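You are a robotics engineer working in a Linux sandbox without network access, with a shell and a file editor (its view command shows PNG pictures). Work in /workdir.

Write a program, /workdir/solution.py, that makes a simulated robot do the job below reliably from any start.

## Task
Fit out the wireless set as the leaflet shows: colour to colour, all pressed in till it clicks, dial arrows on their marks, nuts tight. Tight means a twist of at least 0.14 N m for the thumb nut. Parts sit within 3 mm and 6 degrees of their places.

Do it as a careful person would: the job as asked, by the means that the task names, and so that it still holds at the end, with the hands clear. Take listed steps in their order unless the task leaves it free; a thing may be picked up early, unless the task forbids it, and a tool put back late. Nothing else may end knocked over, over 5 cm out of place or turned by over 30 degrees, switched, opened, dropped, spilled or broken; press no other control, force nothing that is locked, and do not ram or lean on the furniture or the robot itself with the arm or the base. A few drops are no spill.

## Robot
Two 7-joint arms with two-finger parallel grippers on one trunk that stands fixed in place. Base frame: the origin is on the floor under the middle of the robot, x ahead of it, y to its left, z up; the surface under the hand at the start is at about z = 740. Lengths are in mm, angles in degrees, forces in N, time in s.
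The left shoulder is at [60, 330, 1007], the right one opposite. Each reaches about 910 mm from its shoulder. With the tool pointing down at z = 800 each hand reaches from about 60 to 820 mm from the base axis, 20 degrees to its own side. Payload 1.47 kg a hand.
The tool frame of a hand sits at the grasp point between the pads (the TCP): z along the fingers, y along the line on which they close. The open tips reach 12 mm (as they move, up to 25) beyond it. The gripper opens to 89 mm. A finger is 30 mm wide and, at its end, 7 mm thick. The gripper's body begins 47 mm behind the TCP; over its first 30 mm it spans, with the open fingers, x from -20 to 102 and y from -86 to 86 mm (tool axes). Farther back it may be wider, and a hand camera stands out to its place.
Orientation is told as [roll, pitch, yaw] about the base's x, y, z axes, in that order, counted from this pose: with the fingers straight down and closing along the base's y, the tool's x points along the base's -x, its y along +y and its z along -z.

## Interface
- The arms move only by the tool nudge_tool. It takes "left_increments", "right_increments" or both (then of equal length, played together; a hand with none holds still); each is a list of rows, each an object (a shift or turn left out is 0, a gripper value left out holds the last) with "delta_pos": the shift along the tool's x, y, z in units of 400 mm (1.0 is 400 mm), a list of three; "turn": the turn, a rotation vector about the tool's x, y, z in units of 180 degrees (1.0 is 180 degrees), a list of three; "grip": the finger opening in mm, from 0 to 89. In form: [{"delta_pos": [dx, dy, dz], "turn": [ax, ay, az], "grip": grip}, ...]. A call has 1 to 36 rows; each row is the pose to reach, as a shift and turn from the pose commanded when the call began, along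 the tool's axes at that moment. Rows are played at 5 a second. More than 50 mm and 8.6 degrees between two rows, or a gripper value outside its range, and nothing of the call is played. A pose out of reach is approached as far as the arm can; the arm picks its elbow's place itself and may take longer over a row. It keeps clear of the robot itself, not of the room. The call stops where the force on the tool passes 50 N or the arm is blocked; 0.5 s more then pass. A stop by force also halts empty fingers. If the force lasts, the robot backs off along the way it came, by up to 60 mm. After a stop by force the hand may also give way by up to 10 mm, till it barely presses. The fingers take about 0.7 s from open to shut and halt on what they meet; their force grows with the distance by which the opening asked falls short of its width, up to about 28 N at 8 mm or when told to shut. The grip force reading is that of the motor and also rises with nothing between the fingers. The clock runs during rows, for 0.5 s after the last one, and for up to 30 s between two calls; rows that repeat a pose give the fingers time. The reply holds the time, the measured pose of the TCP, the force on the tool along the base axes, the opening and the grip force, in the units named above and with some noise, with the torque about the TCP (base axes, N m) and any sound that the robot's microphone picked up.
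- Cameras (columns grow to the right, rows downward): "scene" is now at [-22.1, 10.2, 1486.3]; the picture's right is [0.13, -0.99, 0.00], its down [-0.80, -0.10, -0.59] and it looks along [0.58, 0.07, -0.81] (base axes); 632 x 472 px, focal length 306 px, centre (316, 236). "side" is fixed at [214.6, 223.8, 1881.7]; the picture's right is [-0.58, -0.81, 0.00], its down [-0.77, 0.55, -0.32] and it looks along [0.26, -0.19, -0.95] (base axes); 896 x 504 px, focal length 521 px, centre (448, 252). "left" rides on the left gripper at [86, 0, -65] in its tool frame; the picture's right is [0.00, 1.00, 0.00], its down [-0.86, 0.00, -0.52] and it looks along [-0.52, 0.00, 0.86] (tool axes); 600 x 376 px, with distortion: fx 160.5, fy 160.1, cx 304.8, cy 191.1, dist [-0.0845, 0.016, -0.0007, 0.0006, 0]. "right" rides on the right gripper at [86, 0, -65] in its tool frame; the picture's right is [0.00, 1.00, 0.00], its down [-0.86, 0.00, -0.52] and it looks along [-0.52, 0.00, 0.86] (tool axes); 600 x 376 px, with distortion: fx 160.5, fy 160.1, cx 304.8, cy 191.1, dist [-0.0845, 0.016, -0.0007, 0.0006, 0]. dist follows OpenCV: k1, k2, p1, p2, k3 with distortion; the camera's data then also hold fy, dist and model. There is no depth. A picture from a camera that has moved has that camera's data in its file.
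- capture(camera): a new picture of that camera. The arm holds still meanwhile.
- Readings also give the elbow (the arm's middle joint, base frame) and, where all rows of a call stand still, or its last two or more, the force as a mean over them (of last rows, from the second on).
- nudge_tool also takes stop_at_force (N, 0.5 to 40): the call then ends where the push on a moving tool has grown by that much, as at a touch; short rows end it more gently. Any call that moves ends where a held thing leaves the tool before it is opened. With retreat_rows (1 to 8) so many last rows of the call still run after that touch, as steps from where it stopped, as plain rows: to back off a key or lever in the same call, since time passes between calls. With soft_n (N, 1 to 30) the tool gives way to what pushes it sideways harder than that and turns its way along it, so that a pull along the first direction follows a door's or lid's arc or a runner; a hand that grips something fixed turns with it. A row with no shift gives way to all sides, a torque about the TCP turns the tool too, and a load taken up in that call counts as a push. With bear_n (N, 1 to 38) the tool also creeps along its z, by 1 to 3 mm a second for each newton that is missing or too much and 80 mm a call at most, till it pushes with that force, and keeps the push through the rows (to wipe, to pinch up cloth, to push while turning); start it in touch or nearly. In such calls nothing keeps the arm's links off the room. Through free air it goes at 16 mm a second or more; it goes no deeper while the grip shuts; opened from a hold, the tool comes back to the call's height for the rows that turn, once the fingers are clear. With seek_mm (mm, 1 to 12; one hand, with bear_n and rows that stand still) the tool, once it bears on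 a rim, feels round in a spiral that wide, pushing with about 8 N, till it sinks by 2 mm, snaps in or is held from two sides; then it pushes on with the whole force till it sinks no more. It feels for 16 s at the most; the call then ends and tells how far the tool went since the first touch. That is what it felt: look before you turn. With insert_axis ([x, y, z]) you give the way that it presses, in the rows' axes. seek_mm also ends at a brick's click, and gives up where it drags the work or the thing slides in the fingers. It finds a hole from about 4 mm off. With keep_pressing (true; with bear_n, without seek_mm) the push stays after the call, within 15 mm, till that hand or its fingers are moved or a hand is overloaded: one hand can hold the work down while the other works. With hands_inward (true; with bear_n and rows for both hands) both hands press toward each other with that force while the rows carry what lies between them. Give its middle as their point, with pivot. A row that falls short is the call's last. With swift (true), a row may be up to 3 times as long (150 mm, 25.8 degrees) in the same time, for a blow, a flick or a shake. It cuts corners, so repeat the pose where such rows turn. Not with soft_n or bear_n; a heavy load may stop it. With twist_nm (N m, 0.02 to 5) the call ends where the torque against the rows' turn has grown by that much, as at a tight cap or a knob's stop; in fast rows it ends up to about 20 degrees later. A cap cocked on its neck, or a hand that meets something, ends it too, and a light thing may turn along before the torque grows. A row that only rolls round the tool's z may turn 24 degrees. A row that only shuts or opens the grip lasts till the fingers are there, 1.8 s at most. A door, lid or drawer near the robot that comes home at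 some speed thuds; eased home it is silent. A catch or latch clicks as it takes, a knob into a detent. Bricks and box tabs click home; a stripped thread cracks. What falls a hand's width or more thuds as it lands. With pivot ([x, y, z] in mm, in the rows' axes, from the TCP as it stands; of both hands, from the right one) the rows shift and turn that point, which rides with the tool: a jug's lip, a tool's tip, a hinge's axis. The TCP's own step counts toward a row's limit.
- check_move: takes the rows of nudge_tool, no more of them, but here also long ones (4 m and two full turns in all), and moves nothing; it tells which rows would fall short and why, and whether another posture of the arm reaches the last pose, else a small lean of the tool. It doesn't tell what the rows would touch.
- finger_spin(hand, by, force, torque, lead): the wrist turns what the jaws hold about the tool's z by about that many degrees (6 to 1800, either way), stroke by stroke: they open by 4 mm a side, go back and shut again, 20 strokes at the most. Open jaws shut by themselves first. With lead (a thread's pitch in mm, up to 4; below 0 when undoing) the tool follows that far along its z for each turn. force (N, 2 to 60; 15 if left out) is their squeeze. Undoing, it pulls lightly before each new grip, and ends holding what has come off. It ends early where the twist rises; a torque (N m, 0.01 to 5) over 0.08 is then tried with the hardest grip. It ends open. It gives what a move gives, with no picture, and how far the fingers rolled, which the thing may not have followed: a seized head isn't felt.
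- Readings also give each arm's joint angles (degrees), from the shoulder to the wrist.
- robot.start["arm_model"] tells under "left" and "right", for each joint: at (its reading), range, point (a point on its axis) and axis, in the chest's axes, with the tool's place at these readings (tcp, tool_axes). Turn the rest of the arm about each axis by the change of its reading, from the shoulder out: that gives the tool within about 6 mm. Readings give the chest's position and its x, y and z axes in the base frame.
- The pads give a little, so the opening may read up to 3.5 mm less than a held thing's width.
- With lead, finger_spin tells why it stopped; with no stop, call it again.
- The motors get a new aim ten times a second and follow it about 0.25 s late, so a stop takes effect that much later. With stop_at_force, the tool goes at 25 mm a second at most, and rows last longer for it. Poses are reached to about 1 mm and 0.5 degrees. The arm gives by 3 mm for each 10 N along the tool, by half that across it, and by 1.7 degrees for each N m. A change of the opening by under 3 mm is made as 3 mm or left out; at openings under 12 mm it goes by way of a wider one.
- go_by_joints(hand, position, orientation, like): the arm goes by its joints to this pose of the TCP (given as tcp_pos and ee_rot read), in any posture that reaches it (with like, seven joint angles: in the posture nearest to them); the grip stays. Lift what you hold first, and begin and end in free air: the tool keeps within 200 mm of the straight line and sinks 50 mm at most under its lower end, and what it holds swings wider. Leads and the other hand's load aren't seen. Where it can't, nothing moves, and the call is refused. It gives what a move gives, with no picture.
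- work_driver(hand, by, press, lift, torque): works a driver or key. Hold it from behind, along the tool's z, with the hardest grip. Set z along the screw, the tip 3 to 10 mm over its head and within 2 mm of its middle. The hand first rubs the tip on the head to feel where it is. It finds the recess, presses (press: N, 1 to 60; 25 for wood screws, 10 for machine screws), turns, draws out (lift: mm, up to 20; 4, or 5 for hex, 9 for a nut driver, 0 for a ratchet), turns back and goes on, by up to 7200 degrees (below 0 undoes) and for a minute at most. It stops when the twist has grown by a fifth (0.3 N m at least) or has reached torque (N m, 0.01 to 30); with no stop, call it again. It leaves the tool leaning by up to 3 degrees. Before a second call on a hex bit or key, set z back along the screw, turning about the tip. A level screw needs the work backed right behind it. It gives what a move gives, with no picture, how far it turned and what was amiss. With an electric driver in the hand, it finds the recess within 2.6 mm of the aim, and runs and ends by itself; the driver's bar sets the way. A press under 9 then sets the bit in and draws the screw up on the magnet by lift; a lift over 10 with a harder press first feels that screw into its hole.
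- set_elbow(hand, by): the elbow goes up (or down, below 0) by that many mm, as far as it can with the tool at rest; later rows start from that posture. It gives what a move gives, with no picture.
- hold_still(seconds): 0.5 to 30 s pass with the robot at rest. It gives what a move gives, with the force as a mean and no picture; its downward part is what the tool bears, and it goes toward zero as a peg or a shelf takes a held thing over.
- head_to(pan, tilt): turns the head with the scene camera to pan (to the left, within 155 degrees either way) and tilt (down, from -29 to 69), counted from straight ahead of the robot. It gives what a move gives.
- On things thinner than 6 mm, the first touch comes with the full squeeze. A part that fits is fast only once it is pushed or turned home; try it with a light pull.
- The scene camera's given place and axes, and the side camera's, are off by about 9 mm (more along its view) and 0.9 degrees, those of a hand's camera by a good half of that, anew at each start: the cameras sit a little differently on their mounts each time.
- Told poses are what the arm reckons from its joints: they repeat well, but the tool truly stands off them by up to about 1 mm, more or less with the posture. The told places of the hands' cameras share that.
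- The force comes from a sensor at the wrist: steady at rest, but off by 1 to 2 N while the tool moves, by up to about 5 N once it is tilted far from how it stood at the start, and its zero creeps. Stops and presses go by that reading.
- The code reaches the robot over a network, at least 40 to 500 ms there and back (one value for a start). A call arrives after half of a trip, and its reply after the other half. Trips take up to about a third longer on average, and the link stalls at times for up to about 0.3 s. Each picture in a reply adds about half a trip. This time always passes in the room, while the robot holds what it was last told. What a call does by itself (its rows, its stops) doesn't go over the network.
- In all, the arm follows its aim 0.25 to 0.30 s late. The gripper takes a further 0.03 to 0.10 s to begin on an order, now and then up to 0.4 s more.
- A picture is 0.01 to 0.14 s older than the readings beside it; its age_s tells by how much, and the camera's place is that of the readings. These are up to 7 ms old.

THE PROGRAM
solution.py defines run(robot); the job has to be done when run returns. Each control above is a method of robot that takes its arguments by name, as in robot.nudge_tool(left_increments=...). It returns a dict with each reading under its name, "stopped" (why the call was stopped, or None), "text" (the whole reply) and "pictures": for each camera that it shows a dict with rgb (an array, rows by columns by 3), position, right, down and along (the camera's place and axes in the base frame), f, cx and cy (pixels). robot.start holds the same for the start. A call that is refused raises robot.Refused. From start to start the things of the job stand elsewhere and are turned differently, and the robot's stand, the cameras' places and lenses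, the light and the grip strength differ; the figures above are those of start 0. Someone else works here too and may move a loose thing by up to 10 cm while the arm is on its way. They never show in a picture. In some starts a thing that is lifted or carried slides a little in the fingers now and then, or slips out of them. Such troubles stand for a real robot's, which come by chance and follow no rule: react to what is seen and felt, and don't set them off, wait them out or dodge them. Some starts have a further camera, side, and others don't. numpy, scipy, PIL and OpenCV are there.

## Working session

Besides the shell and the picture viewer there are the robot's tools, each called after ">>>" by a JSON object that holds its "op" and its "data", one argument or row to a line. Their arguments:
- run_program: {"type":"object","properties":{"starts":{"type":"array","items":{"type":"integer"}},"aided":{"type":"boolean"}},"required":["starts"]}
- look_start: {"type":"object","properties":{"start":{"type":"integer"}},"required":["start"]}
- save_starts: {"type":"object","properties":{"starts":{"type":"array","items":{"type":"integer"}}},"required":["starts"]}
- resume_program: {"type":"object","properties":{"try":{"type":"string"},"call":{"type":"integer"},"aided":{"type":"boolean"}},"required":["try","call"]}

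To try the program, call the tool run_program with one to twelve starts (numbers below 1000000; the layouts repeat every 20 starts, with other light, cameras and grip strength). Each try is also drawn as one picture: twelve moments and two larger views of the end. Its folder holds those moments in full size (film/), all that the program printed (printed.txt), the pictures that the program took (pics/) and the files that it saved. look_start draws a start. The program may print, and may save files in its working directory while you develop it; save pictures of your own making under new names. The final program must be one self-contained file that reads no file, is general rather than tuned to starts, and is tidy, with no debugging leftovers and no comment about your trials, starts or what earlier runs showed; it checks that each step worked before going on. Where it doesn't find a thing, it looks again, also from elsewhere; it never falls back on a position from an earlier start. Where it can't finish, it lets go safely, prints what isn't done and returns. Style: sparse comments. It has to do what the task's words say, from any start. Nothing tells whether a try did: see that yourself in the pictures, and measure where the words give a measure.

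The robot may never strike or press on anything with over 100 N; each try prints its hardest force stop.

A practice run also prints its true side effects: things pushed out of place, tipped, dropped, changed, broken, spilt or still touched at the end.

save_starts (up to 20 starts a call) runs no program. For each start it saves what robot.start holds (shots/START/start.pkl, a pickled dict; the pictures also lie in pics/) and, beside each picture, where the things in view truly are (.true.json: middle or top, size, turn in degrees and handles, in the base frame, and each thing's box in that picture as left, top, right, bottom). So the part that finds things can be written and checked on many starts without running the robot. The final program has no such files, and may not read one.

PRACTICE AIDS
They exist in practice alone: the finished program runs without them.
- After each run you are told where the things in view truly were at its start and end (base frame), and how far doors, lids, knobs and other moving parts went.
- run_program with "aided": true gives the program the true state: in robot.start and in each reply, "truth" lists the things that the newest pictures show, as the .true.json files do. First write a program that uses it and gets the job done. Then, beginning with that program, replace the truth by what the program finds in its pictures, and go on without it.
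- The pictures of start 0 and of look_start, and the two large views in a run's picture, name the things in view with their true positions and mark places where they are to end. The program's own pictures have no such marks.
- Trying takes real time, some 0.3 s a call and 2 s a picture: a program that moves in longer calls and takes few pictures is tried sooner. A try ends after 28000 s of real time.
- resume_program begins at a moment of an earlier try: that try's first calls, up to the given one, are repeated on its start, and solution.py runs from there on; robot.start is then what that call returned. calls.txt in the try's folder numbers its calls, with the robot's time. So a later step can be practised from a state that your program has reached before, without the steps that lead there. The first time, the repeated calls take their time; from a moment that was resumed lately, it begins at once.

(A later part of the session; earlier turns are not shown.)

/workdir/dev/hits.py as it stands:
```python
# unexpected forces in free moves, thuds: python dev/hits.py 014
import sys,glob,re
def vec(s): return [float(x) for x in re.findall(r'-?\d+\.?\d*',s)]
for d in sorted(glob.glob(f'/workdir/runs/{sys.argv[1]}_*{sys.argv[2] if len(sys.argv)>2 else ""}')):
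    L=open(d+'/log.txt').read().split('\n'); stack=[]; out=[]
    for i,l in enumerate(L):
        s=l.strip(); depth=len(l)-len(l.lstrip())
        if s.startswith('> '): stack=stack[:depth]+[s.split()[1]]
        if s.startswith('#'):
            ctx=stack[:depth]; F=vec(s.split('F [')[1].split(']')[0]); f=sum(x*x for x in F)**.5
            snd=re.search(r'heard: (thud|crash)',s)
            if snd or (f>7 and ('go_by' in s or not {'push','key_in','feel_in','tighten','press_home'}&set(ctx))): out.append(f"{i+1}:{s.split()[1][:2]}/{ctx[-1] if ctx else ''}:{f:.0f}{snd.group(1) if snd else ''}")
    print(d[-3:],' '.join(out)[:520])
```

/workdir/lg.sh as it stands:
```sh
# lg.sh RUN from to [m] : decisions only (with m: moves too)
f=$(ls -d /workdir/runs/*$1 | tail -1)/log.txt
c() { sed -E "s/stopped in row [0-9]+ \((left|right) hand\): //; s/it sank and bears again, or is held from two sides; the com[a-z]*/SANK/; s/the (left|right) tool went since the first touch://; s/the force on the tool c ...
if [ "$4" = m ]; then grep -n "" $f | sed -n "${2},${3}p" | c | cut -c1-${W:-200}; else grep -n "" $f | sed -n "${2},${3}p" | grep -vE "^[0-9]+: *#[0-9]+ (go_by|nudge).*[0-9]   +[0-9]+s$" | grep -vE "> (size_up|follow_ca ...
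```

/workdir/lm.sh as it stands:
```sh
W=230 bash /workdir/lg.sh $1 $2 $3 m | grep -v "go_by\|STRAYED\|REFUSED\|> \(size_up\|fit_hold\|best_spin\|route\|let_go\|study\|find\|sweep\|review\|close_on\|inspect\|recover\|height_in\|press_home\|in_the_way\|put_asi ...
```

>>> {"op": "run_program", "data": {
  "starts": [600,601,604,605,606,608,609,612,613,615,616,618],
  "aided": true
}}

```text
start 600: the program ran to its end; ended at 2219 s after 1231 calls; force stops 0; side effects: none; picture: runs/015_start600/film.png
truly, at the start (base frame, mm): wireless case middle [508.0, 53.0, 792.0], turned 90.0 degrees; copper link middle [440.0, -250.0, 766.0], turned -90.0 degrees; thumb nut middle [365.0, 408.0, 747.0], turned 150.0 degrees; thumb nut middle [611.0, 492.0, 763.0], turned -133.0 degrees; resistor cartridge middle [504.0, -305.0, 766.0], turned -90.0 degrees; small knob middle [356.0, -215.0, 751.0], turned -126.0 degrees; small knob middle [366.0, -330.0, 751.0], turned 70.0 degrees; tuning dial middle [578.0, -248.0, 767.0], turned 24.0 degrees; tuning dial middle [511.0, -394.0, 751.0], turned 64.0 degrees; red plug middle [512.0, 601.0, 747.0], turned 6.0 degrees; yellow plug middle [439.0, 574.0, 747.0], turned 122.0 degrees; blue plug middle [552.0, 255.0, 747.0], turned -94.0 degrees; green coil middle [680.0, -250.0, 792.0], turned -90.0 degrees; red coil middle [680.0, -312.0, 788.0], turned -90.0 degrees; cream coil middle [714.0, 98.0, 749.0], turned 29.0 degrees; silver valve middle [594.0, 405.0, 775.0], turned -72.0 degrees
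truly, at the end (base frame, mm): wireless case middle [508.0, 53.0, 792.0], turned 90.0 degrees; copper link middle [503.0, 179.0, 829.0], turned 90.0 degrees; thumb nut middle [504.0, 143.0, 839.0], turned 50.0 degrees; thumb nut middle [504.0, 213.0, 839.0], turned -175.0 degrees; resistor cartridge middle [503.0, 75.0, 828.0], turned -90.0 degrees; small knob middle [583.0, 8.0, 832.0], turned -31.0 degrees; small knob middle [584.0, 216.0, 832.0], turned 29.0 degrees; tuning dial middle [583.0, 78.0, 832.0], turned 91.0 degrees; tuning dial middle [584.0, 153.0, 832.0], turned 89.0 degrees; red plug middle [582.0, -112.0, 838.0], turned 18.0 degrees; yellow plug middle [582.0, -77.0, 838.0], turned 132.0 degrees; blue plug middle [582.0, -42.0, 839.0], turned -146.0 degrees; green coil middle [502.0, -102.0, 867.0], turned 90.0 degrees; red coil middle [502.0, -42.0, 863.0], turned -91.0 degrees; cream coil middle [503.0, 18.0, 860.0], turned 88.0 degrees; silver valve middle [428.0, -81.0, 864.0], turned 89.0 degrees

start 601: the program ran to its end; ended at 2096 s after 1101 calls; force stops 0; side effects: none; picture: runs/015_start601/film.png
truly, at the start (base frame, mm): wireless case middle [545.0, 130.0, 792.0], turned -90.0 degrees; copper link middle [390.0, -200.0, 766.0], turned -90.0 degrees; thumb nut middle [570.0, 607.0, 747.0], turned 147.0 degrees; thumb nut middle [481.0, 353.0, 750.0], turned 107.0 degrees; resistor cartridge middle [454.0, -255.0, 766.0], turned -90.0 degrees; small knob middle [513.0, -83.0, 752.0], turned -114.0 degrees; small knob middle [644.0, -90.0, 751.0], turned 115.0 degrees; tuning dial middle [359.0, -78.0, 760.0], turned 88.0 degrees; tuning dial middle [602.0, -326.0, 759.0], turned 112.0 degrees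; red plug middle [312.0, 334.0, 747.0], turned -178.0 degrees; yellow plug middle [329.0, 163.0, 747.0], turned -94.0 degrees; blue plug middle [352.0, 277.0, 747.0], turned -100.0 degrees; green coil middle [630.0, -200.0, 792.0], turned -90.0 degrees; red coil middle [630.0, -262.0, 788.0], turned -90.0 degrees; cream coil middle [375.0, -352.0, 749.0], turned 85.0 degrees; silver valve middle [489.0, 604.0, 759.0], turned 34.0 degrees
truly, at the end (base frame, mm): wireless case middle [545.0, 130.0, 792.0], turned -90.0 degrees; copper link middle [550.0, 5.0, 829.0], turned -90.0 degrees; thumb nut middle [550.0, 40.0, 839.0], turned 26.0 degrees; thumb nut middle [550.0, -30.0, 839.0], turned -100.0 degrees; resistor cartridge middle [550.0, 108.0, 829.0], turned 90.0 degrees; small knob middle [470.0, 175.0, 832.0], turned -101.0 degrees; small knob middle [470.0, -33.0, 832.0], turned 161.0 degrees; tuning dial middle [470.0, 105.0, 832.0], turned -91.0 degrees; tuning dial middle [470.0, 30.0, 832.0], turned -90.0 degrees; red plug middle [470.0, 295.0, 838.0], turned -69.0 degrees; yellow plug middle [470.0, 260.0, 838.0], turned -88.0 degrees; blue plug middle [470.0, 225.0, 839.0], turned -68.0 degrees; green coil middle [550.0, 285.0, 867.0], turned -91.0 degrees; red coil middle [550.0, 225.0, 863.0], turned -92.0 degrees; cream coil middle [550.0, 165.0, 860.0], turned -90.0 degrees; silver valve middle [623.0, 265.0, 864.0], turned -89.0 degrees

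start 604: the program ran to its end; ended at 3180 s after 1501 calls; force stops 0; side effects: none; picture: runs/015_start604/film.png
truly, at the start (base frame, mm): wireless case middle [595.0, 130.0, 792.0], turned -90.0 degrees; copper link middle [443.0, -199.0, 766.0], turned -88.0 degrees; thumb nut middle [543.0, 612.0, 747.0], turned -96.0 degrees; thumb nut middle [486.0, 602.0, 747.0], turned 7.0 degrees; resistor cartridge middle [508.0, -252.0, 766.0], turned -88.0 degrees; small knob middle [457.0, -51.0, 751.0], turned -168.0 degrees; small knob middle [675.0, -120.0, 767.0], turned 149.0 degrees; tuning dial middle [568.0, -123.0, 767.0], turned -160.0 degrees; tuning dial middle [589.0, -242.0, 767.0], turned -38.0 degrees; red plug middle [434.0, 308.0, 747.0], turned 173.0 degrees; yellow plug middle [396.0, 339.0, 747.0], turned -118.0 degrees; blue plug middle [392.0, 298.0, 747.0], turned 80.0 degrees; green coil middle [683.0, -191.0, 792.0], turned -88.0 degrees; red coil middle [685.0, -253.0, 788.0], turned -88.0 degrees; cream coil middle [697.0, -361.0, 749.0], turned -9.0 degrees; silver valve middle [656.0, 606.0, 759.0], turned -95.0 degrees
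truly, at the end (base frame, mm): wireless case middle [595.0, 130.0, 792.0], turned -90.0 degrees; copper link middle [600.0, 6.0, 829.0], turned 91.0 degrees; thumb nut middle [600.0, 40.0, 839.0], turned 176.0 degrees; thumb nut middle [600.0, -30.0, 839.0], turned -138.0 degrees; resistor cartridge middle [600.0, 109.0, 828.0], turned -90.0 degrees; small knob middle [520.0, 175.0, 832.0], turned -40.0 degrees; small knob middle [520.0, -33.0, 832.0], turned 174.0 degrees; tuning dial middle [520.0, 105.0, 832.0], turned -89.0 degrees; tuning dial middle [520.0, 30.0, 832.0], turned -90.0 degrees; red plug middle [520.0, 295.0, 838.0], turned -138.0 degrees; yellow plug middle [520.0, 260.0, 838.0], turned -13.0 degrees; blue plug middle [520.0, 225.0, 838.0], turned 82.0 degrees; green coil middle [600.0, 285.0, 867.0], turned -90.0 degrees; red coil middle [600.0, 225.0, 863.0], turned -91.0 degrees; cream coil middle [600.0, 165.0, 860.0], turned -91.0 degrees; silver valve middle [672.0, 86.0, 865.0], turned -93.0 degrees

start 605: the program ran to its end; ended at 2518 s after 1288 calls; force stops 0; side effects: none; picture: runs/015_start605/film.png
truly, at the start (base frame, mm): wireless case middle [645.0, 130.0, 792.0], turned -90.0 degrees; copper link middle [499.0, -204.0, 766.0], turned -86.0 degrees; thumb nut middle [411.0, 403.0, 747.0], turned 59.0 degrees; thumb nut middle [415.0, 491.0, 747.0], turned 107.0 degrees; resistor cartridge middle [567.0, -254.0, 766.0], turned -86.0 degrees; small knob middle [685.0, -108.0, 767.0], turned -102.0 degrees; small knob middle [621.0, -349.0, 751.0], turned 1.0 degrees; tuning dial middle [629.0, -232.0, 767.0], turned -75.0 degrees; tuning dial middle [474.0, -12.0, 751.0], turned 169.0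 degrees; red plug middle [465.0, 158.0, 747.0], turned -96.0 degrees; yellow plug middle [465.0, 353.0, 747.0], turned -131.0 degrees; blue plug middle [458.0, 295.0, 747.0], turned 125.0 degrees; green coil middle [739.0, -186.0, 792.0], turned -86.0 degrees; red coil middle [743.0, -248.0, 788.0], turned -86.0 degrees; cream coil middle [431.0, -221.0, 749.0], turned 90.0 degrees; silver valve middle [572.0, 590.0, 759.0], turned 124.0 degrees
truly, at the end (base frame, mm): wireless case middle [645.0, 130.0, 792.0], turned -90.0 degrees; copper link middle [649.0, 5.0, 829.0], turned -90.0 degrees; thumb nut middle [650.0, 40.0, 839.0], turned 167.0 degrees; thumb nut middle [650.0, -30.0, 839.0], turned -134.0 degrees; resistor cartridge middle [650.0, 108.0, 828.0], turned -90.0 degrees; small knob middle [570.0, -33.0, 832.0], turned -89.0 degrees; small knob middle [570.0, 175.0, 832.0], turned 45.0 degrees; tuning dial middle [570.0, 30.0, 832.0], turned -88.0 degrees; tuning dial middle [570.0, 105.0, 832.0], turned -89.0 degrees; red plug middle [570.0, 295.0, 839.0], turned -57.0 degrees; yellow plug middle [570.0, 260.0, 838.0], turned 85.0 degrees; blue plug middle [570.0, 225.0, 838.0], turned -133.0 degrees; green coil middle [650.0, 285.0, 867.0], turned -90.0 degrees; red coil middle [650.0, 225.0, 863.0], turned -92.0 degrees; cream coil middle [650.0, 165.0, 860.0], turned 88.0 degrees; silver valve middle [723.0, 265.0, 864.0], turned -89.0 degrees

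start 606: the program ran to its end; ended at 3513 s after 2178 calls; force stops 0; side effects: none; picture: runs/015_start606/film.png
truly, at the start (base frame, mm): wireless case middle [487.0, 92.0, 792.0], turned 88.0 degrees; copper link middle [388.0, -271.0, 766.0], turned -91.0 degrees; thumb nut middle [365.0, 458.0, 763.0], turned -121.0 degrees; thumb nut middle [313.0, 162.0, 747.0], turned 85.0 degrees; resistor cartridge middle [451.0, -327.0, 766.0], turned -91.0 degrees; small knob middle [622.0, -384.0, 751.0], turned -94.0 degrees; small knob middle [452.0, -397.0, 752.0], turned -11.0 degrees; tuning dial middle [534.0, -225.0, 767.0], turned -126.0 degrees; tuning dial middle [540.0, -409.0, 751.0], turned -114.0 degrees; red plug middle [487.0, 554.0, 747.0], turned 61.0 degrees; yellow plug middle [668.0, 76.0, 747.0], turned -77.0 degrees; blue plug middle [312.0, 374.0, 747.0], turned -168.0 degrees; green coil middle [628.0, -274.0, 792.0], turned -91.0 degrees; red coil middle [627.0, -336.0, 788.0], turned -91.0 degrees; cream coil middle [668.0, -121.0, 749.0], turned -59.0 degrees; silver valve middle [404.0, 545.0, 759.0], turned -73.0 degrees
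truly, at the end (base frame, mm): wireless case middle [487.0, 92.0, 792.0], turned 88.0 degrees; copper link middle [486.0, 217.0, 829.0], turned -92.0 degrees; thumb nut middle [485.0, 182.0, 839.0], turned 136.0 degrees; thumb nut middle [488.0, 252.0, 839.0], turned 125.0 degrees; resistor cartridge middle [483.0, 115.0, 828.0], turned -92.0 degrees; small knob middle [568.0, 252.0, 832.0], turned -48.0 degrees; small knob middle [560.0, 44.0, 832.0], turned 129.0 degrees; tuning dial middle [563.0, 114.0, 832.0], turned 88.0 degrees; tuning dial middle [565.0, 189.0, 832.0], turned 87.0 degrees; red plug middle [555.0, -75.0, 838.0], turned 53.0 degrees; yellow plug middle [557.0, -40.0, 838.0], turned 76.0 degrees; blue plug middle [558.0, -6.0, 838.0], turned 132.0 degrees; green coil middle [476.0, -62.0, 867.0], turned 88.0 degrees; red coil middle [478.0, -2.0, 863.0], turned -93.0 degrees; cream coil middle [480.0, 57.0, 860.0], turned 87.0 degrees; silver valve middle [474.0, 677.0, 775.0], turned 42.0 degrees
Not done: silver valve

start 608: the program ran to its end; ended at 1984 s after 934 calls; force stops 0; side effects: none; picture: runs/015_start608/film.png
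truly, at the start (base frame, mm): wireless case middle [573.0, 51.0, 792.0], turned -89.0 degrees; copper link middle [402.0, -291.0, 766.0], turned -89.0 degrees; thumb nut middle [414.0, 175.0, 747.0], turned 80.0 degrees; thumb nut middle [633.0, 409.0, 763.0], turned 69.0 degrees; resistor cartridge middle [466.0, -345.0, 766.0], turned -89.0 degrees; small knob middle [372.0, -139.0, 751.0], turned -90.0 degrees; small knob middle [649.0, -438.0, 751.0], turned 92.0 degrees; tuning dial middle [478.0, -233.0, 767.0], turned -56.0 degrees; tuning dial middle [580.0, -443.0, 751.0], turned -27.0 degrees; red plug middle [413.0, 244.0, 747.0], turned 8.0 degrees; yellow plug middle [392.0, 92.0, 747.0], turned -121.0 degrees; blue plug middle [454.0, 480.0, 747.0], turned 147.0 degrees; green coil middle [642.0, -287.0, 792.0], turned -89.0 degrees; red coil middle [643.0, -349.0, 788.0], turned -89.0 degrees; cream coil middle [641.0, -225.0, 784.0], turned -89.0 degrees; silver valve middle [539.0, 497.0, 759.0], turned 44.0 degrees
truly, at the end (base frame, mm): wireless case middle [573.0, 51.0, 792.0], turned -89.0 degrees; copper link middle [579.0, -74.0, 829.0], turned -90.0 degrees; thumb nut middle [580.0, -109.0, 839.0], turned -16.0 degrees; thumb nut middle [579.0, -39.0, 839.0], turned -26.0 degrees; resistor cartridge middle [578.0, 29.0, 829.0], turned 91.0 degrees; small knob middle [498.0, 95.0, 832.0], turned -69.0 degrees; small knob middle [500.0, -113.0, 832.0], turned 145.0 degrees; tuning dial middle [499.0, 25.0, 832.0], turned -91.0 degrees; tuning dial middle [499.0, -50.0, 832.0], turned -89.0 degrees; red plug middle [496.0, 215.0, 839.0], turned -159.0 degrees; yellow plug middle [497.0, 180.0, 838.0], turned -36.0 degrees; blue plug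 middle [497.0, 145.0, 838.0], turned -143.0 degrees; green coil middle [576.0, 206.0, 867.0], turned -90.0 degrees; red coil middle [577.0, 146.0, 863.0], turned -89.0 degrees; cream coil middle [578.0, 86.0, 860.0], turned -89.0 degrees; silver valve middle [649.0, 187.0, 864.0], turned -89.0 degrees

start 609: the program ran to its end; ended at 4800 s after 2598 calls; force stops 1, the hardest at 50 N; side effects: wireless valve is still touched; picture: runs/015_start609/film.png
truly, at the start (base frame, mm): wireless case middle [578.0, 36.0, 792.0], turned -92.0 degrees; copper link middle [438.0, -295.0, 766.0], turned -91.0 degrees; thumb nut middle [424.0, 277.0, 763.0], turned 37.0 degrees; thumb nut middle [367.0, 372.0, 747.0], turned -120.0 degrees; resistor cartridge middle [501.0, -351.0, 766.0], turned -91.0 degrees; small knob middle [388.0, -212.0, 751.0], turned 12.0 degrees; small knob middle [379.0, -19.0, 751.0], turned -123.0 degrees; tuning dial middle [563.0, -235.0, 767.0], turned -90.0 degrees; tuning dial middle [684.0, -222.0, 767.0], turned 135.0 degrees; red plug middle [363.0, 286.0, 747.0], turned -134.0 degrees; yellow plug middle [579.0, 510.0, 747.0], turned 48.0 degrees; blue plug middle [520.0, 524.0, 747.0], turned -72.0 degrees; green coil middle [678.0, -298.0, 792.0], turned -91.0 degrees; red coil middle [678.0, -360.0, 788.0], turned -91.0 degrees; cream coil middle [694.0, -421.0, 749.0], turned -16.0 degrees; silver valve middle [486.0, 420.0, 775.0], turned -111.0 degrees
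truly, at the end (base frame, mm): wireless case middle [577.0, 4.0, 792.0], turned -92.0 degrees; copper link middle [578.0, -121.0, 829.0], turned -93.0 degrees; thumb nut middle [580.0, -86.0, 839.0], turned -89.0 degrees; thumb nut middle [577.0, -156.0, 839.0], turned -16.0 degrees; resistor cartridge middle [582.0, -18.0, 829.0], turned 88.0 degrees; small knob middle [497.0, -157.0, 832.0], turned -5.0 degrees; small knob middle [504.0, 51.0, 832.0], turned -102.0 degrees; tuning dial middle [499.0, -94.0, 832.0], turned -94.0 degrees; tuning dial middle [501.0, -19.0, 832.0], turned -92.0 degrees; red plug middle [507.0, 171.0, 839.0], turned 11.0 degrees; yellow plug middle [506.0, 136.0, 838.0], turned 132.0 degrees; blue plug middle [505.0, 101.0, 839.0], turned 100.0 degrees; green coil middle [587.0, 159.0, 867.0], turned -92.0 degrees; red coil middle [585.0, 99.0, 863.0], turned -92.0 degrees; cream coil middle [512.0, 41.0, 827.0], turned 108.0 degrees; silver valve middle [486.0, 36.0, 952.0], turned 154.0 degrees
pick])
  File "solution.py", line 1838, in peek
    return [arm.capture()]
            ~~~~~~~~~~~^^
  File "solution.py", line 2609, in capture
    v = _capture(self); v.n = STATE['n']; VIEWS[v.n] = (self.hand, v.tool, self.width)
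  File "solution.py", line 1188, in capture
    reply = self.robot.capture(camera=self.hand)
  File "solution.py", line 2534, in f
    if STATE['t'] > 4800: raise RuntimeError('too long')
                          ^^^^^^^^^^^^^^^^^^^^^^^^^^^^^^
RuntimeError: too long

start 612: the program ran to its end; ended at 4184 s after 2307 calls; force stops 0; side effects: none; picture: runs/015_start612/film.png
truly, at the start (base frame, mm): wireless case middle [445.0, 180.0, 792.0], turned -90.0 degrees; copper link middle [299.0, -135.0, 766.0], turned -90.0 degrees; thumb nut middle [263.0, 297.0, 747.0], turned 124.0 degrees; thumb nut middle [397.0, 533.0, 763.0], turned 151.0 degrees; resistor cartridge middle [363.0, -190.0, 766.0], turned -90.0 degrees; small knob middle [396.0, -277.0, 751.0], turned 27.0 degrees; small knob middle [291.0, 92.0, 751.0], turned -69.0 degrees; tuning dial middle [443.0, -122.0, 767.0], turned -109.0 degrees; tuning dial middle [301.0, -249.0, 761.0], turned 150.0 degrees; red plug middle [545.0, 405.0, 747.0], turned 68.0 degrees; yellow plug middle [244.0, 551.0, 747.0], turned 145.0 degrees; blue plug middle [374.0, 635.0, 747.0], turned 88.0 degrees; green coil middle [539.0, -136.0, 792.0], turned -90.0 degrees; red coil middle [539.0, -198.0, 788.0], turned -90.0 degrees; cream coil middle [506.0, -308.0, 749.0], turned 155.0 degrees; silver valve middle [548.0, 663.0, 759.0], turned -1.0 degrees
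truly, at the end (base frame, mm): wireless case middle [445.0, 180.0, 792.0], turned -90.0 degrees; copper link middle [450.0, 55.0, 829.0], turned -90.0 degrees; thumb nut middle [449.0, 90.0, 843.0], turned -33.0 degrees; thumb nut middle [449.0, 20.0, 839.0], turned 71.0 degrees; resistor cartridge middle [450.0, 157.0, 828.0], turned -90.0 degrees; small knob middle [369.0, 17.0, 832.0], turned 69.0 degrees; small knob middle [370.0, 225.0, 832.0], turned -73.0 degrees; tuning dial middle [370.0, 155.0, 832.0], turned -90.0 degrees; tuning dial middle [369.0, 80.0, 832.0], turned -92.0 degrees; red plug middle [370.0, 345.0, 838.0], turned -113.0 degrees; yellow plug middle [370.0, 310.0, 838.0], turned 105.0 degrees; blue plug middle [370.0, 275.0, 838.0], turned -170.0 degrees; green coil middle [450.0, 335.0, 867.0], turned -89.0 degrees; red coil middle [450.0, 275.0, 863.0], turned -90.0 degrees; cream coil middle [450.0, 215.0, 860.0], turned -91.0 degrees; silver valve middle [522.0, 315.0, 865.0], turned -90.0 degrees
Not done: nut

start 613: the program ran to its end; ended at 2053 s after 1011 calls; force stops 0; side effects: none; picture: runs/015_start613/film.png
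truly, at the start (base frame, mm): wireless case middle [619.0, 120.0, 792.0], turned -85.0 degrees; copper link middle [465.0, -229.0, 766.0], turned -93.0 degrees; thumb nut middle [491.0, 569.0, 763.0], turned -14.0 degrees; thumb nut middle [519.0, 428.0, 763.0], turned 103.0 degrees; resistor cartridge middle [526.0, -287.0, 766.0], turned -93.0 degrees; small knob middle [610.0, -323.0, 767.0], turned 22.0 degrees; small knob middle [429.0, -66.0, 751.0], turned 46.0 degrees; tuning dial middle [557.0, -208.0, 767.0], turned 10.0 degrees; tuning dial middle [466.0, -323.0, 767.0], turned 9.0 degrees; red plug middle [436.0, 90.0, 747.0], turned -56.0 degrees; yellow plug middle [749.0, 349.0, 747.0], turned -99.0 degrees; blue plug middle [450.0, 286.0, 747.0], turned 105.0 degrees; green coil middle [705.0, -240.0, 792.0], turned -93.0 degrees; red coil middle [702.0, -302.0, 788.0], turned -93.0 degrees; cream coil middle [707.0, -178.0, 784.0], turned -93.0 degrees; silver valve middle [715.0, 479.0, 775.0], turned -75.0 degrees
truly, at the end (base frame, mm): wireless case middle [619.0, 120.0, 792.0], turned -85.0 degrees; copper link middle [635.0, -4.0, 829.0], turned -86.0 degrees; thumb nut middle [632.0, 31.0, 839.0], turned -23.0 degrees; thumb nut middle [638.0, -39.0, 839.0], turned 46.0 degrees; resistor cartridge middle [626.0, 98.0, 828.0], turned -85.0 degrees; small knob middle [559.0, -49.0, 832.0], turned 73.0 degrees; small knob middle [541.0, 158.0, 832.0], turned 81.0 degrees; tuning dial middle [547.0, 88.0, 832.0], turned -86.0 degrees; tuning dial middle [553.0, 14.0, 832.0], turned -85.0 degrees; red plug middle [530.0, 278.0, 838.0], turned -163.0 degrees; yellow plug middle [533.0, 243.0, 839.0], turned -54.0 degrees; blue plug middle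 [536.0, 208.0, 838.0], turned 168.0 degrees; green coil middle [611.0, 275.0, 867.0], turned -84.0 degrees; red coil middle [616.0, 215.0, 863.0], turned -87.0 degrees; cream coil middle [621.0, 155.0, 860.0], turned -86.0 degrees; silver valve middle [701.0, 82.0, 865.0], turned -85.0 degrees

start 615: the program ran to its end; ended at 2616 s after 1381 calls; force stops 0; side effects: none; picture: runs/015_start615/film.png
truly, at the start (base frame, mm): wireless case middle [595.0, 180.0, 792.0], turned -90.0 degrees; copper link middle [445.0, -135.0, 766.0], turned -92.0 degrees; thumb nut middle [543.0, 636.0, 747.0], turned 98.0 degrees; thumb nut middle [504.0, 586.0, 763.0], turned 43.0 degrees; resistor cartridge middle [507.0, -193.0, 766.0], turned -92.0 degrees; small knob middle [691.0, -75.0, 767.0], turned 44.0 degrees; small knob middle [546.0, -272.0, 751.0], turned 78.0 degrees; tuning dial middle [404.0, 76.0, 751.0], turned 173.0 degrees; tuning dial middle [664.0, -296.0, 751.0], turned 63.0 degrees; red plug middle [433.0, 189.0, 747.0], turned -55.0 degrees; yellow plug middle [372.0, 524.0, 747.0], turned -139.0 degrees; blue plug middle [581.0, 643.0, 747.0], turned -102.0 degrees; green coil middle [685.0, -144.0, 792.0], turned -92.0 degrees; red coil middle [683.0, -206.0, 788.0], turned -92.0 degrees; cream coil middle [533.0, -304.0, 749.0], turned 102.0 degrees; silver valve middle [713.0, 658.0, 759.0], turned 27.0 degrees
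truly, at the end (base frame, mm): wireless case middle [595.0, 180.0, 792.0], turned -90.0 degrees; copper link middle [599.0, 55.0, 829.0], turned 90.0 degrees; thumb nut middle [600.0, 20.0, 839.0], turned 96.0 degrees; thumb nut middle [600.0, 90.0, 839.0], turned -47.0 degrees; resistor cartridge middle [600.0, 158.0, 828.0], turned 90.0 degrees; small knob middle [520.0, 17.0, 832.0], turned 92.0 degrees; small knob middle [520.0, 225.0, 832.0], turned -110.0 degrees; tuning dial middle [520.0, 155.0, 832.0], turned -90.0 degrees; tuning dial middle [520.0, 80.0, 832.0], turned -91.0 degrees; red plug middle [520.0, 345.0, 838.0], turned 110.0 degrees; yellow plug middle [520.0, 310.0, 838.0], turned -170.0 degrees; blue plug middle [520.0, 275.0, 838.0], turned -50.0 degrees; green coil middle [600.0, 335.0, 867.0], turned -91.0 degrees; red coil middle [600.0, 275.0, 863.0], turned -91.0 degrees; cream coil middle [600.0, 215.0, 860.0], turned -91.0 degrees; silver valve middle [673.0, 315.0, 864.0], turned -89.0 degrees

start 616: the program ran to its end; ended at 2410 s after 1057 calls; force stops 0; side effects: none; picture: runs/015_start616/film.png
truly, at the start (base frame, mm): wireless case middle [595.0, 80.0, 792.0], turned -90.0 degrees; copper link middle [459.0, -268.0, 766.0], turned -88.0 degrees; thumb nut middle [457.0, 543.0, 747.0], turned -137.0 degrees; thumb nut middle [445.0, 286.0, 747.0], turned 102.0 degrees; resistor cartridge middle [524.0, -321.0, 766.0], turned -88.0 degrees; small knob middle [428.0, 115.0, 751.0], turned -8.0 degrees; small knob middle [422.0, -113.0, 751.0], turned 68.0 degrees; tuning dial middle [583.0, -322.0, 767.0], turned 165.0 degrees; tuning dial middle [700.0, -391.0, 751.0], turned 123.0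 degrees; red plug middle [520.0, 582.0, 747.0], turned 3.0 degrees; yellow plug middle [351.0, 242.0, 747.0], turned 125.0 degrees; blue plug middle [702.0, 569.0, 747.0], turned 35.0 degrees; green coil middle [699.0, -260.0, 792.0], turned -88.0 degrees; red coil middle [701.0, -322.0, 788.0], turned -88.0 degrees; cream coil middle [697.0, -198.0, 784.0], turned -88.0 degrees; silver valve middle [599.0, 579.0, 759.0], turned 17.0 degrees
truly, at the end (base frame, mm): wireless case middle [595.0, 80.0, 792.0], turned -90.0 degrees; copper link middle [600.0, -45.0, 829.0], turned -90.0 degrees; thumb nut middle [600.0, -80.0, 839.0], turned -125.0 degrees; thumb nut middle [600.0, -10.0, 839.0], turned 37.0 degrees; resistor cartridge middle [600.0, 57.0, 828.0], turned 90.0 degrees; small knob middle [520.0, -83.0, 832.0], turned -56.0 degrees; small knob middle [520.0, 125.0, 832.0], turned 111.0 degrees; tuning dial middle [520.0, -20.0, 832.0], turned -91.0 degrees; tuning dial middle [520.0, 55.0, 832.0], turned -91.0 degrees; red plug middle [520.0, 245.0, 838.0], turned -50.0 degrees; yellow plug middle [520.0, 210.0, 838.0], turned -102.0 degrees; blue plug middle [520.0, 175.0, 838.0], turned 119.0 degrees; green coil middle [600.0, 235.0, 867.0], turned -92.0 degrees; red coil middle [600.0, 175.0, 863.0], turned -90.0 degrees; cream coil middle [600.0, 115.0, 860.0], turned -91.0 degrees; silver valve middle [673.0, 215.0, 864.0], turned -90.0 degrees

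start 618: the program ran to its end; ended at 2054 s after 1042 calls; force stops 0; side effects: none; picture: runs/015_start618/film.png
truly, at the start (base frame, mm): wireless case middle [545.0, 130.0, 792.0], turned -90.0 degrees; copper link middle [400.0, -211.0, 766.0], turned -89.0 degrees; thumb nut middle [327.0, 432.0, 747.0], turned -47.0 degrees; thumb nut middle [606.0, 337.0, 747.0], turned -157.0 degrees; resistor cartridge middle [465.0, -265.0, 766.0], turned -89.0 degrees; small knob middle [363.0, 130.0, 751.0], turned 119.0 degrees; small knob middle [323.0, -144.0, 751.0], turned -79.0 degrees; tuning dial middle [544.0, -160.0, 767.0], turned -124.0 degrees; tuning dial middle [575.0, -342.0, 751.0], turned -56.0 degrees; red plug middle [636.0, 592.0, 747.0], turned 159.0 degrees; yellow plug middle [331.0, 300.0, 747.0], turned -101.0 degrees; blue plug middle [575.0, 644.0, 747.0], turned 123.0 degrees; green coil middle [640.0, -206.0, 792.0], turned -89.0 degrees; red coil middle [642.0, -268.0, 788.0], turned -89.0 degrees; cream coil middle [639.0, -144.0, 784.0], turned -89.0 degrees; silver valve middle [411.0, 651.0, 759.0], turned -124.0 degrees
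truly, at the end (base frame, mm): wireless case middle [545.0, 130.0, 792.0], turned -90.0 degrees; copper link middle [549.0, 5.0, 829.0], turned -90.0 degrees; thumb nut middle [550.0, 40.0, 839.0], turned -124.0 degrees; thumb nut middle [550.0, -30.0, 839.0], turned 36.0 degrees; resistor cartridge middle [550.0, 109.0, 828.0], turned 90.0 degrees; small knob middle [470.0, 175.0, 832.0], turned 115.0 degrees; small knob middle [470.0, -33.0, 832.0], turned -98.0 degrees; tuning dial middle [470.0, 105.0, 832.0], turned -92.0 degrees; tuning dial middle [470.0, 30.0, 832.0], turned -90.0 degrees; red plug middle [470.0, 295.0, 838.0], turned 147.0 degrees; yellow plug middle [470.0, 260.0, 838.0], turned -64.0 degrees; blue plug middle [470.0, 225.0, 840.0], turned -134.0 degrees; green coil middle [550.0, 285.0, 867.0], turned -90.0 degrees; red coil middle [550.0, 225.0, 863.0], turned -90.0 degrees; cream coil middle [550.0, 165.0, 860.0], turned -91.0 degrees; silver valve middle [622.0, 85.0, 865.0], turned -88.0 degrees
```

```bash
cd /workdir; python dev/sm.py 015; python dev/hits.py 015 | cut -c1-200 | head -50
```

```text
600 knob:lost@500,h; blueP:lost@943,h,rest; silverV:rest; silverV:rest; orangeV:rest {'STRAYED': 17, 'REFUSED': 1} END 03:29:53 cpu 153 rss 601 t 2218.7
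601 nut:rest,slip@254,h; knob:miss@489; redP:noroom@739,rest,h; silverV:rest; blueV:rest; silverV:rest; orangeV:rest {'STRAYED': 11, 'REFUSED': 3} END 03:28:44 cpu 120 rss 601 t 2095.4
604 link:loose@156; silverV:rest; blueV:rest,notin@1442,rest,press,press,loose@1720; silverV:rest,lost@1885,rest; orangeV:rest {'REFUSED': 6, 'STRAYED': 3} END 04:08:10 cpu 150 rss 601 t 3180.2
605 nut:miss@226,h,reach@270,rest,h; yellowP:h,again@833,again@873,notin@878,rest,rest,rest,h; greenC:slip@1084,h; silverV:rest,rest,noroom@1499,rest; blueV:rest; orangeV:rest {'~ out of reach': 2, 'REFUSED': 7, 'STRAYED': 11} END 03:39:57 cpu 131 rss 602 t 2517.4
606 knob:moved@324,h; knob:lost@411; silverV:rest,moved@1042,rest,lost@1121; blueV:noway@1206,noway@1227,rest,press,press,loose@1442,rv,press,press,loose@1641; silverV:miss@1750,miss@1777,rv,rv,rv; silverV:lost@1989,rv,rv,rv,lost@2149,lost@2179,rv,rv,rv,rv; orangeV:rest,rv,rv,rv {'STRAYED': 19, 'REFUSED': 16, '~ no clear way': 2} END 04:02:51 cpu 351 rss 600 t 3512.9
608 dial:lost@495; silverV:rest; blueV:rest,rest; silverV:rest; orangeV:rest {'STRAYED': 8, 'REFUSED': 3} END 03:23:16 cpu 112 rss 599 t 1983.8
609 creamC:h,loose@965,lost@998,miss@1028,rv,cant@1104,cant@1123,miss@1156,rv,lost@1236,lost@1271,lost@1303,rv,cant@1379; silverV:rest; blueV:rest,moved@1563,rest,notin@1689,rest,notin@1886,rest,rv,notin@2076,rest,moved@2244,rest,notin@2367,rest,rv,notin@2540,rest,notin@2684,rest,notin@2808,rest,rv; silverV:rest,notin@3048,rest,moved@3125,rest,notin@3255,rest,rv {'STRAYED': 19, 'REFUSED': 8}    END 04:43:37 cpu 318 rss 599 t 4800.3
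612 nut:loose@209,again@267,again@288,notin@294,rest,again@403,again@438,notin@444,rest,rest,rest,rest,rest,miss@510,rv,miss@623,miss@650,rv; nut:h,again@917,again@958,notin@964,rest,again@1074,again@1108,notin@1114,rest,again@1224,again@1257,notin@1263,rest,rest,rest,rest,rest,rv,h; knob:lost@1589; silverV:rest; blueV:rest; silverV:rest; orangeV:rest,rv,rv,rv; nut:lost@2913,lost@2941,rv,rv,rv {'REFUSED': 26, 'STRAYED': 30, '~ out of reach': 10} END 04:20:37 cpu 302 rss 597 t 4184.1
613 link:moved@123,loose@180; redP:lost@666,h; silverV:rest; blueV:rest; silverV:rest; orangeV:rest {'STRAYED': 5, 'REFUSED': 5} END 03:24:32 cpu 118 rss 599 t 2052.4
615 link:loose@163; knob:lost@413,h; knob:rest,lost@588,miss@628,miss@658,rv; redP:moved@933,rest,h,moved@1014,rest,rest,rest,h; silverV:rest,rest; blueV:rest; orangeV:h,rest {'STRAYED': 14, '~ out of reach': 1, 'REFUSED': 12} END 03:39:08 cpu 159 rss 601 t 2615.9
616 knob:lost@432; silverV:rest; blueV:h,rest; silverV:lost@1267,rest; orangeV:h,rest {'STRAYED': 11, 'REFUSED': 5} END 03:40:55 cpu 116 rss 600 t 2409.4
618 redP:h,slip@640; yellowP:reach@725,h; silverV:rest,slip@1040,rest; blueV:rest; silverV:rest; orangeV:rest {'STRAYED': 7, '~ out of reach': 2, 'REFUSED': 4} END 03:27:01 cpu 123 rss 600 t 2054.0
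600 
601 
604 
605 221:nu/close_on:8 1123:nu/advance:8
606 1027:go/find_key:24 1028:nu/find_key:14 1853:nu/close_on:8 1856:nu/advance:8 1857:nu/advance:14
608 
609 
612 472:nu/recover:11 1292:nu/let_go:1thud
613 
615 1843:go/close_on:7
616 
618 
```

```bash
cd /workdir && C=200 bash lm.sh 015_start612 150 300 "s/xx//"
```

```text
152:  #155 l t=292 [449.7 69.6 899.5] [0 32 90] F [-1.3 0.4 0.2] g 88.7
156: < height_in 4.02 <link [451.1 55.5 833.5] z[0 0 100] x-89 s=0.52 | T-off [-1.1 -0.5 -4.5] yaw=-90.0 tilt=0>
157:< advance  <link [451.1 55.4 829.5] z[0 0 100] x-89 s=0.52 | T-off [-1.1 -0.4 -0.5] yaw=-90.0 tilt=0>
158:> advance <nut [262.9 297.8 747.5] z[0 0 100] x-0 s=0.75 | T-off [0.1 -0.8 -0.5] yaw=124.0 tilt=0> seat nut
170:  < size_up True <nut [263.8 297.7 747.5] z[0 0 100] x-0 s=0.81 | T-off [-0.8 -0.7 -0.5] yaw=124.0 tilt=0>
171: < inspect [v165 v168 v172] <nut [263.8 297.7 747.5] z[0 0 100] x-0 s=0.81 | T-off [-0.8 -0.7 -0.5] yaw=124.0 tilt=0>
173: < route move 2.2 [grip right w22 [-0 -0 19.4] z[0 0 -100] x132] -> [450.8 90.4 839.2] z[0 0 100] x-41 SEAT
176:  #175 r t=322 [263.4 297.2 789.1] [0 0 -48] g 41.7
177:  #176 r t=324 [263.8 297.1 766.1] [0 0 -48] g 41.7 {saf: 7}  
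178:  #177 r t=326 [264.2 297.3 767 ] [0 0 -48] F [0.6 0.1 1.3] g 21.6
180: #178 r t=327 [263.8 297.3 778.8] [0 0 -48] g 21.6
181: #179 r t=329 [263.9 297.6 822.1] [0 0 -48] g 21.6
182: > insert right <nut [263.9 297.7 802.7] z[0 0 100] x0 s=0.81 | T-off [-0.9 0.3 0.3] yaw=123.0 tilt=1> seat nut arr(24, 4, 4)
185:  #182 r t=334 [449.9 91.8 883.9] [0 0 -89] g 21.6
186:  #183 r t=335 [451.7 91 882.6] [-0 -0 -90] F [0.4 -0.6 0 ] g 21.6
189:   < fit_hold [[451.7 92.9 865.2] z[0 -1 100] x-42 0.28 0.27]
191:  #185 r t=337 [450.4 90.6 882.8] [-0 -0 -90] g 21.6
192:  > feel_in right <nut [450.3 90.6 863.4] z[0 0 100] x-42 s=0.81 | T-off [-0.3 0.4 -0.4] yaw=81.0 tilt=1> seat nut [450.5 89.9 839.2] z[0 0 100] x-42 0
193:   #186 r t=338 [450.6 90.2 873.7] [-0 -0 -90] g 21.6
194:   #187 r t=345 [450.2 90.5 863.5] [1 1 -90] g 21.2 {bear_n: 10, seek_mm: 3}  SANK [ [-0.3, 0.5, -0.3]]
195:  < feel_in True right <nut [450.4 90.9 844.1] z[-1 -2 100] x-42 s=0.81 | T-off [-0.4 -0.9 -0.1] yaw=74.0 tilt=0>
196: < insert False right <nut [450.4 90.9 844.1] z[-1 -2 100] x-42 s=0.81 | T-off [-0.4 -0.9 -0.1] yaw=74.0 tilt=0>
198:  #188 r t=347 [450.2 90.5 863.4] [0 1 -90] F [0.6 -0.5 0 ] g 35.2
199:  #189 r t=348 [450 90.2 873.6] [1 1 -90] g 35.2
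200:  #190 r t=350 [450 89.2 913.8] [0 1 -90] g 35.2
203:  #191 r t=351 [449.8 89.5 913.3] [1 1 -90] F [0.4 -1 0 ] g 88.4
207: < height_in  <nut [450.7 90.3 843.6] z[0 0 100] x-42 s=0.36 | T-off [-0.7 -0.3 0.4] yaw=74.0 tilt=0>
208: ~ the nut is not fast
209:! advance TROUBLE the nut is not fast
212:> advance <nut [396.6 533.9 763.5] z[0 0 100] x-0 s=0.71 | T-off [0.4 -0.9 -0.5] yaw=151.0 tilt=0> seat nut
221:  < size_up True <nut [396.6 533.5 763.5] z[0 0 100] x-0 s=0.83 | T-off [0.4 -0.5 -0.5] yaw=151.0 tilt=0>
222: < inspect [v199 v202 v204] <nut [396.6 533.5 763.5] z[0 0 100] x-0 s=0.83 | T-off [0.4 -0.5 -0.5] yaw=151.0 tilt=0>
224: < route move 3.5 [grip left w22 [0 -0 19.4] z[0 0 -100] x-45] -> [450.8 90.4 839.2] z[0 0 100] x-45 SEAT
227:  #207 l t=377 [397.2 533.3 805.5] [-0 0 135] g 35.5
228:  #208 l t=379 [397.2 533.4 782.8] [-0 0 135] g 35.5 {saf: 7}  
229:  #209 l t=380 [397.4 533.5 783.1] [-0 0 135] g 21.2
231: #210 l t=382 [396.8 533.3 795.1] [-0 0 135] F [0.3 0.3 0 ] g 21.2
232: #211 l t=383 [397.2 532.8 837.6] [-0 0 135] g 21.2
233: > insert left <nut [397.2 532.8 818.2] z[0 0 100] x0 s=0.83 | T-off [-0.2 0.2 -0.2] yaw=152.0 tilt=1> seat nut arr(24, 4, 4)
236:  #214 l t=388 [450.6 90.8 882.5] [0 -0 46] g 21.2
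239:   < fit_hold [[452.2 92.5 861.1] z[-2 -2 100] x-90 0.67 0.65]
241:  #216 l t=390 [448.1 90.3 881.9] [0 -0 46] g 21.2
242:  > feel_in left <nut [448.1 90.3 862.5] z[0 0 100] x-90 s=0.83 | T-off [-0.1 -0.3 -0.5] yaw=62.0 tilt=1> seat nut [449 90.1 839.2] z[0 0 100] x-90 0
243:   #217 l t=391 [448.8 90 878.6] [-0 -0 46] F [-3.9 3 10.7] g 20.7
244:   #218 l t=392 [448.9 90.1 878.4] [0 0 45] F [-7.8 4.6 20.7] g 20.7
245:   #219 l t=409 [451.8 88.9 877.9] [-0 0 45] F [-0.3 3.1 6.3] g 20.7 {bear_n: 10, seek_mm: 3}  [ [2.8, -1.1, -0.6]]
246:  < feel_in False left <nut [451.8 88.9 858.5] z[0 0 100] x-90 s=0.83 | T-off [0.2 0.1 0.5] yaw=62.0 tilt=0>
247:  #220 l t=411 [450 87.2 879.7] [-0 0 45] g 20.7
248:  #221 l t=412 [452.6 89.3 882.8] [-0 0 45] g 20.7
249:  > show_hold left <nut [452.6 89.3 863.4] z[0 0 100] x-90 s=0.83 | T-off [-0.6 -0.3 0.6] yaw=62.0 tilt=0>
254:   < fit_hold [[327.8 60.4 971 ] z[0 0 100] x-90 0.78 0.77]
255:  < show_hold  left <nut [327.3 60.3 971.4] z[0 0 100] x-90 s=0.83 | T-off [0.7 -0.3 -0.4] yaw=62.0 tilt=0>
258:  #228 l t=423 [451.2 90.5 882.8] [-0 0 45] g 20.7
261:   < fit_hold [[453 92.3 862 ] z[-2 -1 100] x-90 0.72 0.68]
263:  #230 l t=425 [448.9 89.8 882.4] [-0 0 45] g 20.7
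264:  > feel_in left <nut [448.9 89.8 863 ] z[0 0 100] x-90 s=0.83 | T-off [0.1 0.2 -0 ] yaw=62.0 tilt=0> seat nut [449 90.2 839.2] z[0 0 100] x-90 1
265:   #231 l t=426 [449.1 90.3 877.9] [-0 0 45] F [-2.9 2.5 8.2] g 20.7
266:   #232 l t=427 [449.8 89.9 877.5] [-0 0 45] F [-4.6 3.4 14.1] g 20.7
267:   #233 l t=444 [449.3 89.1 876.8] [-0 -0 47] F [2 1.1 5.8] g 20.7 {bear_n: 10, seek_mm: 4}  [ [-0.3, -0.8, -0.4]]
268:  < feel_in False left <nut [449.5 89.2 857.4] z[-1 0 100] x-88 s=0.83 | T-off [0.5 -0.2 1.6] yaw=64.0 tilt=0>
269:  #234 l t=445 [446.3 89.6 877.7] [0 0 46] g 20.7
270:  #235 l t=446 [450.2 88.3 883.2] [-0 -0 47] g 20.7
271:  > show_hold left <nut [450.4 88.3 863.8] z[-1 0 100] x-88 s=0.83 | T-off [-0.4 -0.3 1.2] yaw=64.0 tilt=0>
276:   < fit_hold [[328.3 60.5 971.3] z[0 1 100] x-89 0.77 0.76]
277:  < show_hold  left <nut [328 59.8 971.3] z[-1 0 100] x-89 s=0.83 | T-off [-0 0.2 0.7] yaw=64.0 tilt=1>
279:  #242 l t=458 [451.4 90.5 882.9] [0 -0 31] g 20.7
282:   < fit_hold [[452.5 91.3 864.1] z[-16 -10 98] x-104 0.66 0.60]
284:  #244 l t=459 [449 89.9 882.5] [0 -0 30] g 20.7
285:  > feel_in left <nut [449 90 863.1] z[0 0 100] x-105 s=0.83 | T-off [0 0 0.9] yaw=48.0 tilt=0> seat nut [448.8 89.9 839.2] z[0 0 100] x-105 2
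286:   #245 l t=460 [449.7 89.6 876.8] [0 -0 30] F [0.6 0.1 4.7] g 20.7
287:   #246 l t=461 [449.8 89.7 876.8] [-0 0 31] F [-2.2 2.2 10.7] g 20.7
288:   #247 l t=474 [459.2 91.8 876.4] [-0 -0 29] F [-0.3 4.4 6.9] g 20.7 {bear_n: 10, seek_mm: 5}  [ [9.3, 2.2, -0.4]]
289:  < feel_in False left <nut [459.2 91.8 857 ] z[0 0 100] x-106 s=0.83 | T-off [-0.2 0.2 2 ] yaw=46.0 tilt=0>
290:  #248 l t=476 [457 90.9 878.2] [0 0 29] g 20.7
291:  #249 l t=477 [459.7 92.5 882.3] [0 0 29] g 20.7
292:  ~ the nut did not go in
293: ! insert TROUBLE the nut did not go in
294:! advance TROUBLE the nut did not go in
296: #250 l t=478 [459.6 92.1 907.6] [0 0 29] g 20.7
297: > show_hold left <nut [459.6 92.1 888.2] z[0 0 100] x-106 s=0.83 | T-off [-0.6 -0.1 1.8] yaw=46.0 tilt=0>
```

```bash
cd /workdir && grep -h "< height_in" runs/015_*/log.txt | grep -v valve | sed 's/z\[.*s=/s=/; s/yaw.*//' | awk '{print $3,$4,$(NF-5),$(NF-4),$(NF-2),$(NF-1),$NF}' | grep -v "^[0-9.-]* <nut s=0\.[5-9]" | head -70; cat dev/t59.py
```

```text
4.76 <link s=0.64 | [-0.1 0.3 -5.3]
5.16 <nut | T-off 0.7 -0.7 -0.4]
0.75 <nut | T-off 0.7 -0.7 -0.9]
5.22 <nut | T-off 0.7 -0.7 -0.4]
0.69 <nut | T-off 0.5 -0.7 -0.9]
1.34 <link s=0.60 | [-0.1 0.7 -1.8]
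5.01 <nut | T-off 0. 0.5 -0.2]
5.14 <nut | T-off 0.2 0.4 -0.3]
0.77 <nut T-off [ 0.5 -1. ]
<link [597.4 | T-off 1.6 -0.4 -1.3]
4.19 <link | T-off 2.1 0.3 -4.7]
5.03 <nut | T-off 2. -0.5 -0.2]
0.71 <nut | T-off 2. -0.5 -0.9]
4.97 <nut | T-off 2.3 -0.6 -0.2]
0.11 <nut | T-off 2.3 -0.5 -0.3]
4.00 cpu  < height_in 4.00 cpu 0.0 < 4.00 cpu 0.0
4.00 cpu  < height_in 4.00 cpu 0.0 < 4.00 cpu 0.0
4.00 cpu  < height_in 4.00 cpu 0.0 < 4.00 cpu 0.0
3.33 <link s=0.70 | [-1.2 -0.6 -3.8]
0.81 <nut | T-off -0.8 -1. ]
0.60 <nut s=0.47 | [-0.6 -0.8 -0.8]
2.45 <link s=0.55 | [-0.3 0.5 -2.9]
4.00 cpu  < height_in 4.00 cpu 0.0 < 4.00 cpu 0.0
4.00 cpu  < height_in 4.00 cpu 0.0 < 4.00 cpu 0.0
4.00 cpu  < height_in 4.00 cpu 0.0 < 4.00 cpu 0.0
4.00 cpu  < height_in 4.00 cpu 0.0 < 4.00 cpu 0.0
4.00 cpu  < height_in 4.00 cpu 0.0 < 4.00 cpu 0.0
4.00 cpu  < height_in 4.00 cpu 0.0 < 4.00 cpu 0.0
4.28 <link s=0.69 | [-1.2 -0.2 -4.8]
0.36 <nut s=0.48 | [-0.7 -0.3 -0.6]
2.10 <link s=0.49 | [-0.6 -0.4 -2.6]
4.52 <nut | T-off 0. -0.5 0.3]
0.30 <nut | T-off 0.1 -0.3 -0.5]
<cream coil s=0.19 | [-40.4 17.7 -34.6]
4.02 <link s=0.52 | [-1.1 -0.5 -4.5]
<nut [450.7 s=0.36 | [-0.7 -0.3 0.4]
0.21 <nut s=0.44 | [-1.7 -0.4 -0.4]
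<link [634.6 | T-off 0.4 -0.5 -1.8]
1.79 <link | T-off 0.3 0.4 -2.3]
4.35 <nut s=0.43 | [-0. 0.4 0.4]
0.37 <nut | T-off 0.1 0.5 -0.6]
4.93 <nut | T-off 0.4 0.5 -0.1]
0.08 <nut | T-off 0.4 0.3 -0.3]
<link [601. s=0.37 | [-2. -0.9 -5.2]
-0.24 <link s=0.67 | [-1.5 -1.2 -0.3]
4.83 <nut | T-off -1.1 -0. ]
4.83 <nut | T-off -1.1 -0. ]
1.84 <link | T-off 0.7 1.1 -2.3]
4.93 <nut | T-off 0.3 0.8 -0.1]
0.20 <nut | T-off 0.3 0.7 -0.4]
4.77 <nut | T-off 0.9 0. ]
0.27 <nut | T-off 0.6 0.8 -0.5]
2.86 <link s=0.80 | [-1.6 0.1 -3.4]
5.78 <nut | T-off -0.1 -1. ]
# crops of a part at events: python dev/t59.py RUN name:n0 ...
exec(open('/workdir/dev/base.py').read())
ims=[]
for spec in sys.argv[1:]:
    run,name,n=spec.split(':'); r=Run(run); e=[e for e in r.named(name) if e['n1']>=int(n)][0]
    a=e.get('after',e['args'])[0]; a=a[5] if a[0]=='arm' else a
    f=e['result'][0] if name=='fit_hold' else a[2]
    ns=[v[1] for v in e['args'][1] if v[0]=='view']
    row=[draw(r.view(k),SHAPES[a[1]],f,size=200,label=f'{run} v{k} {a[1]}') for k in ns[:5]]
    ims+=row+[row[0]*0]*(5-len(row))
save('/tmp/a.png',tile(ims,5))
```

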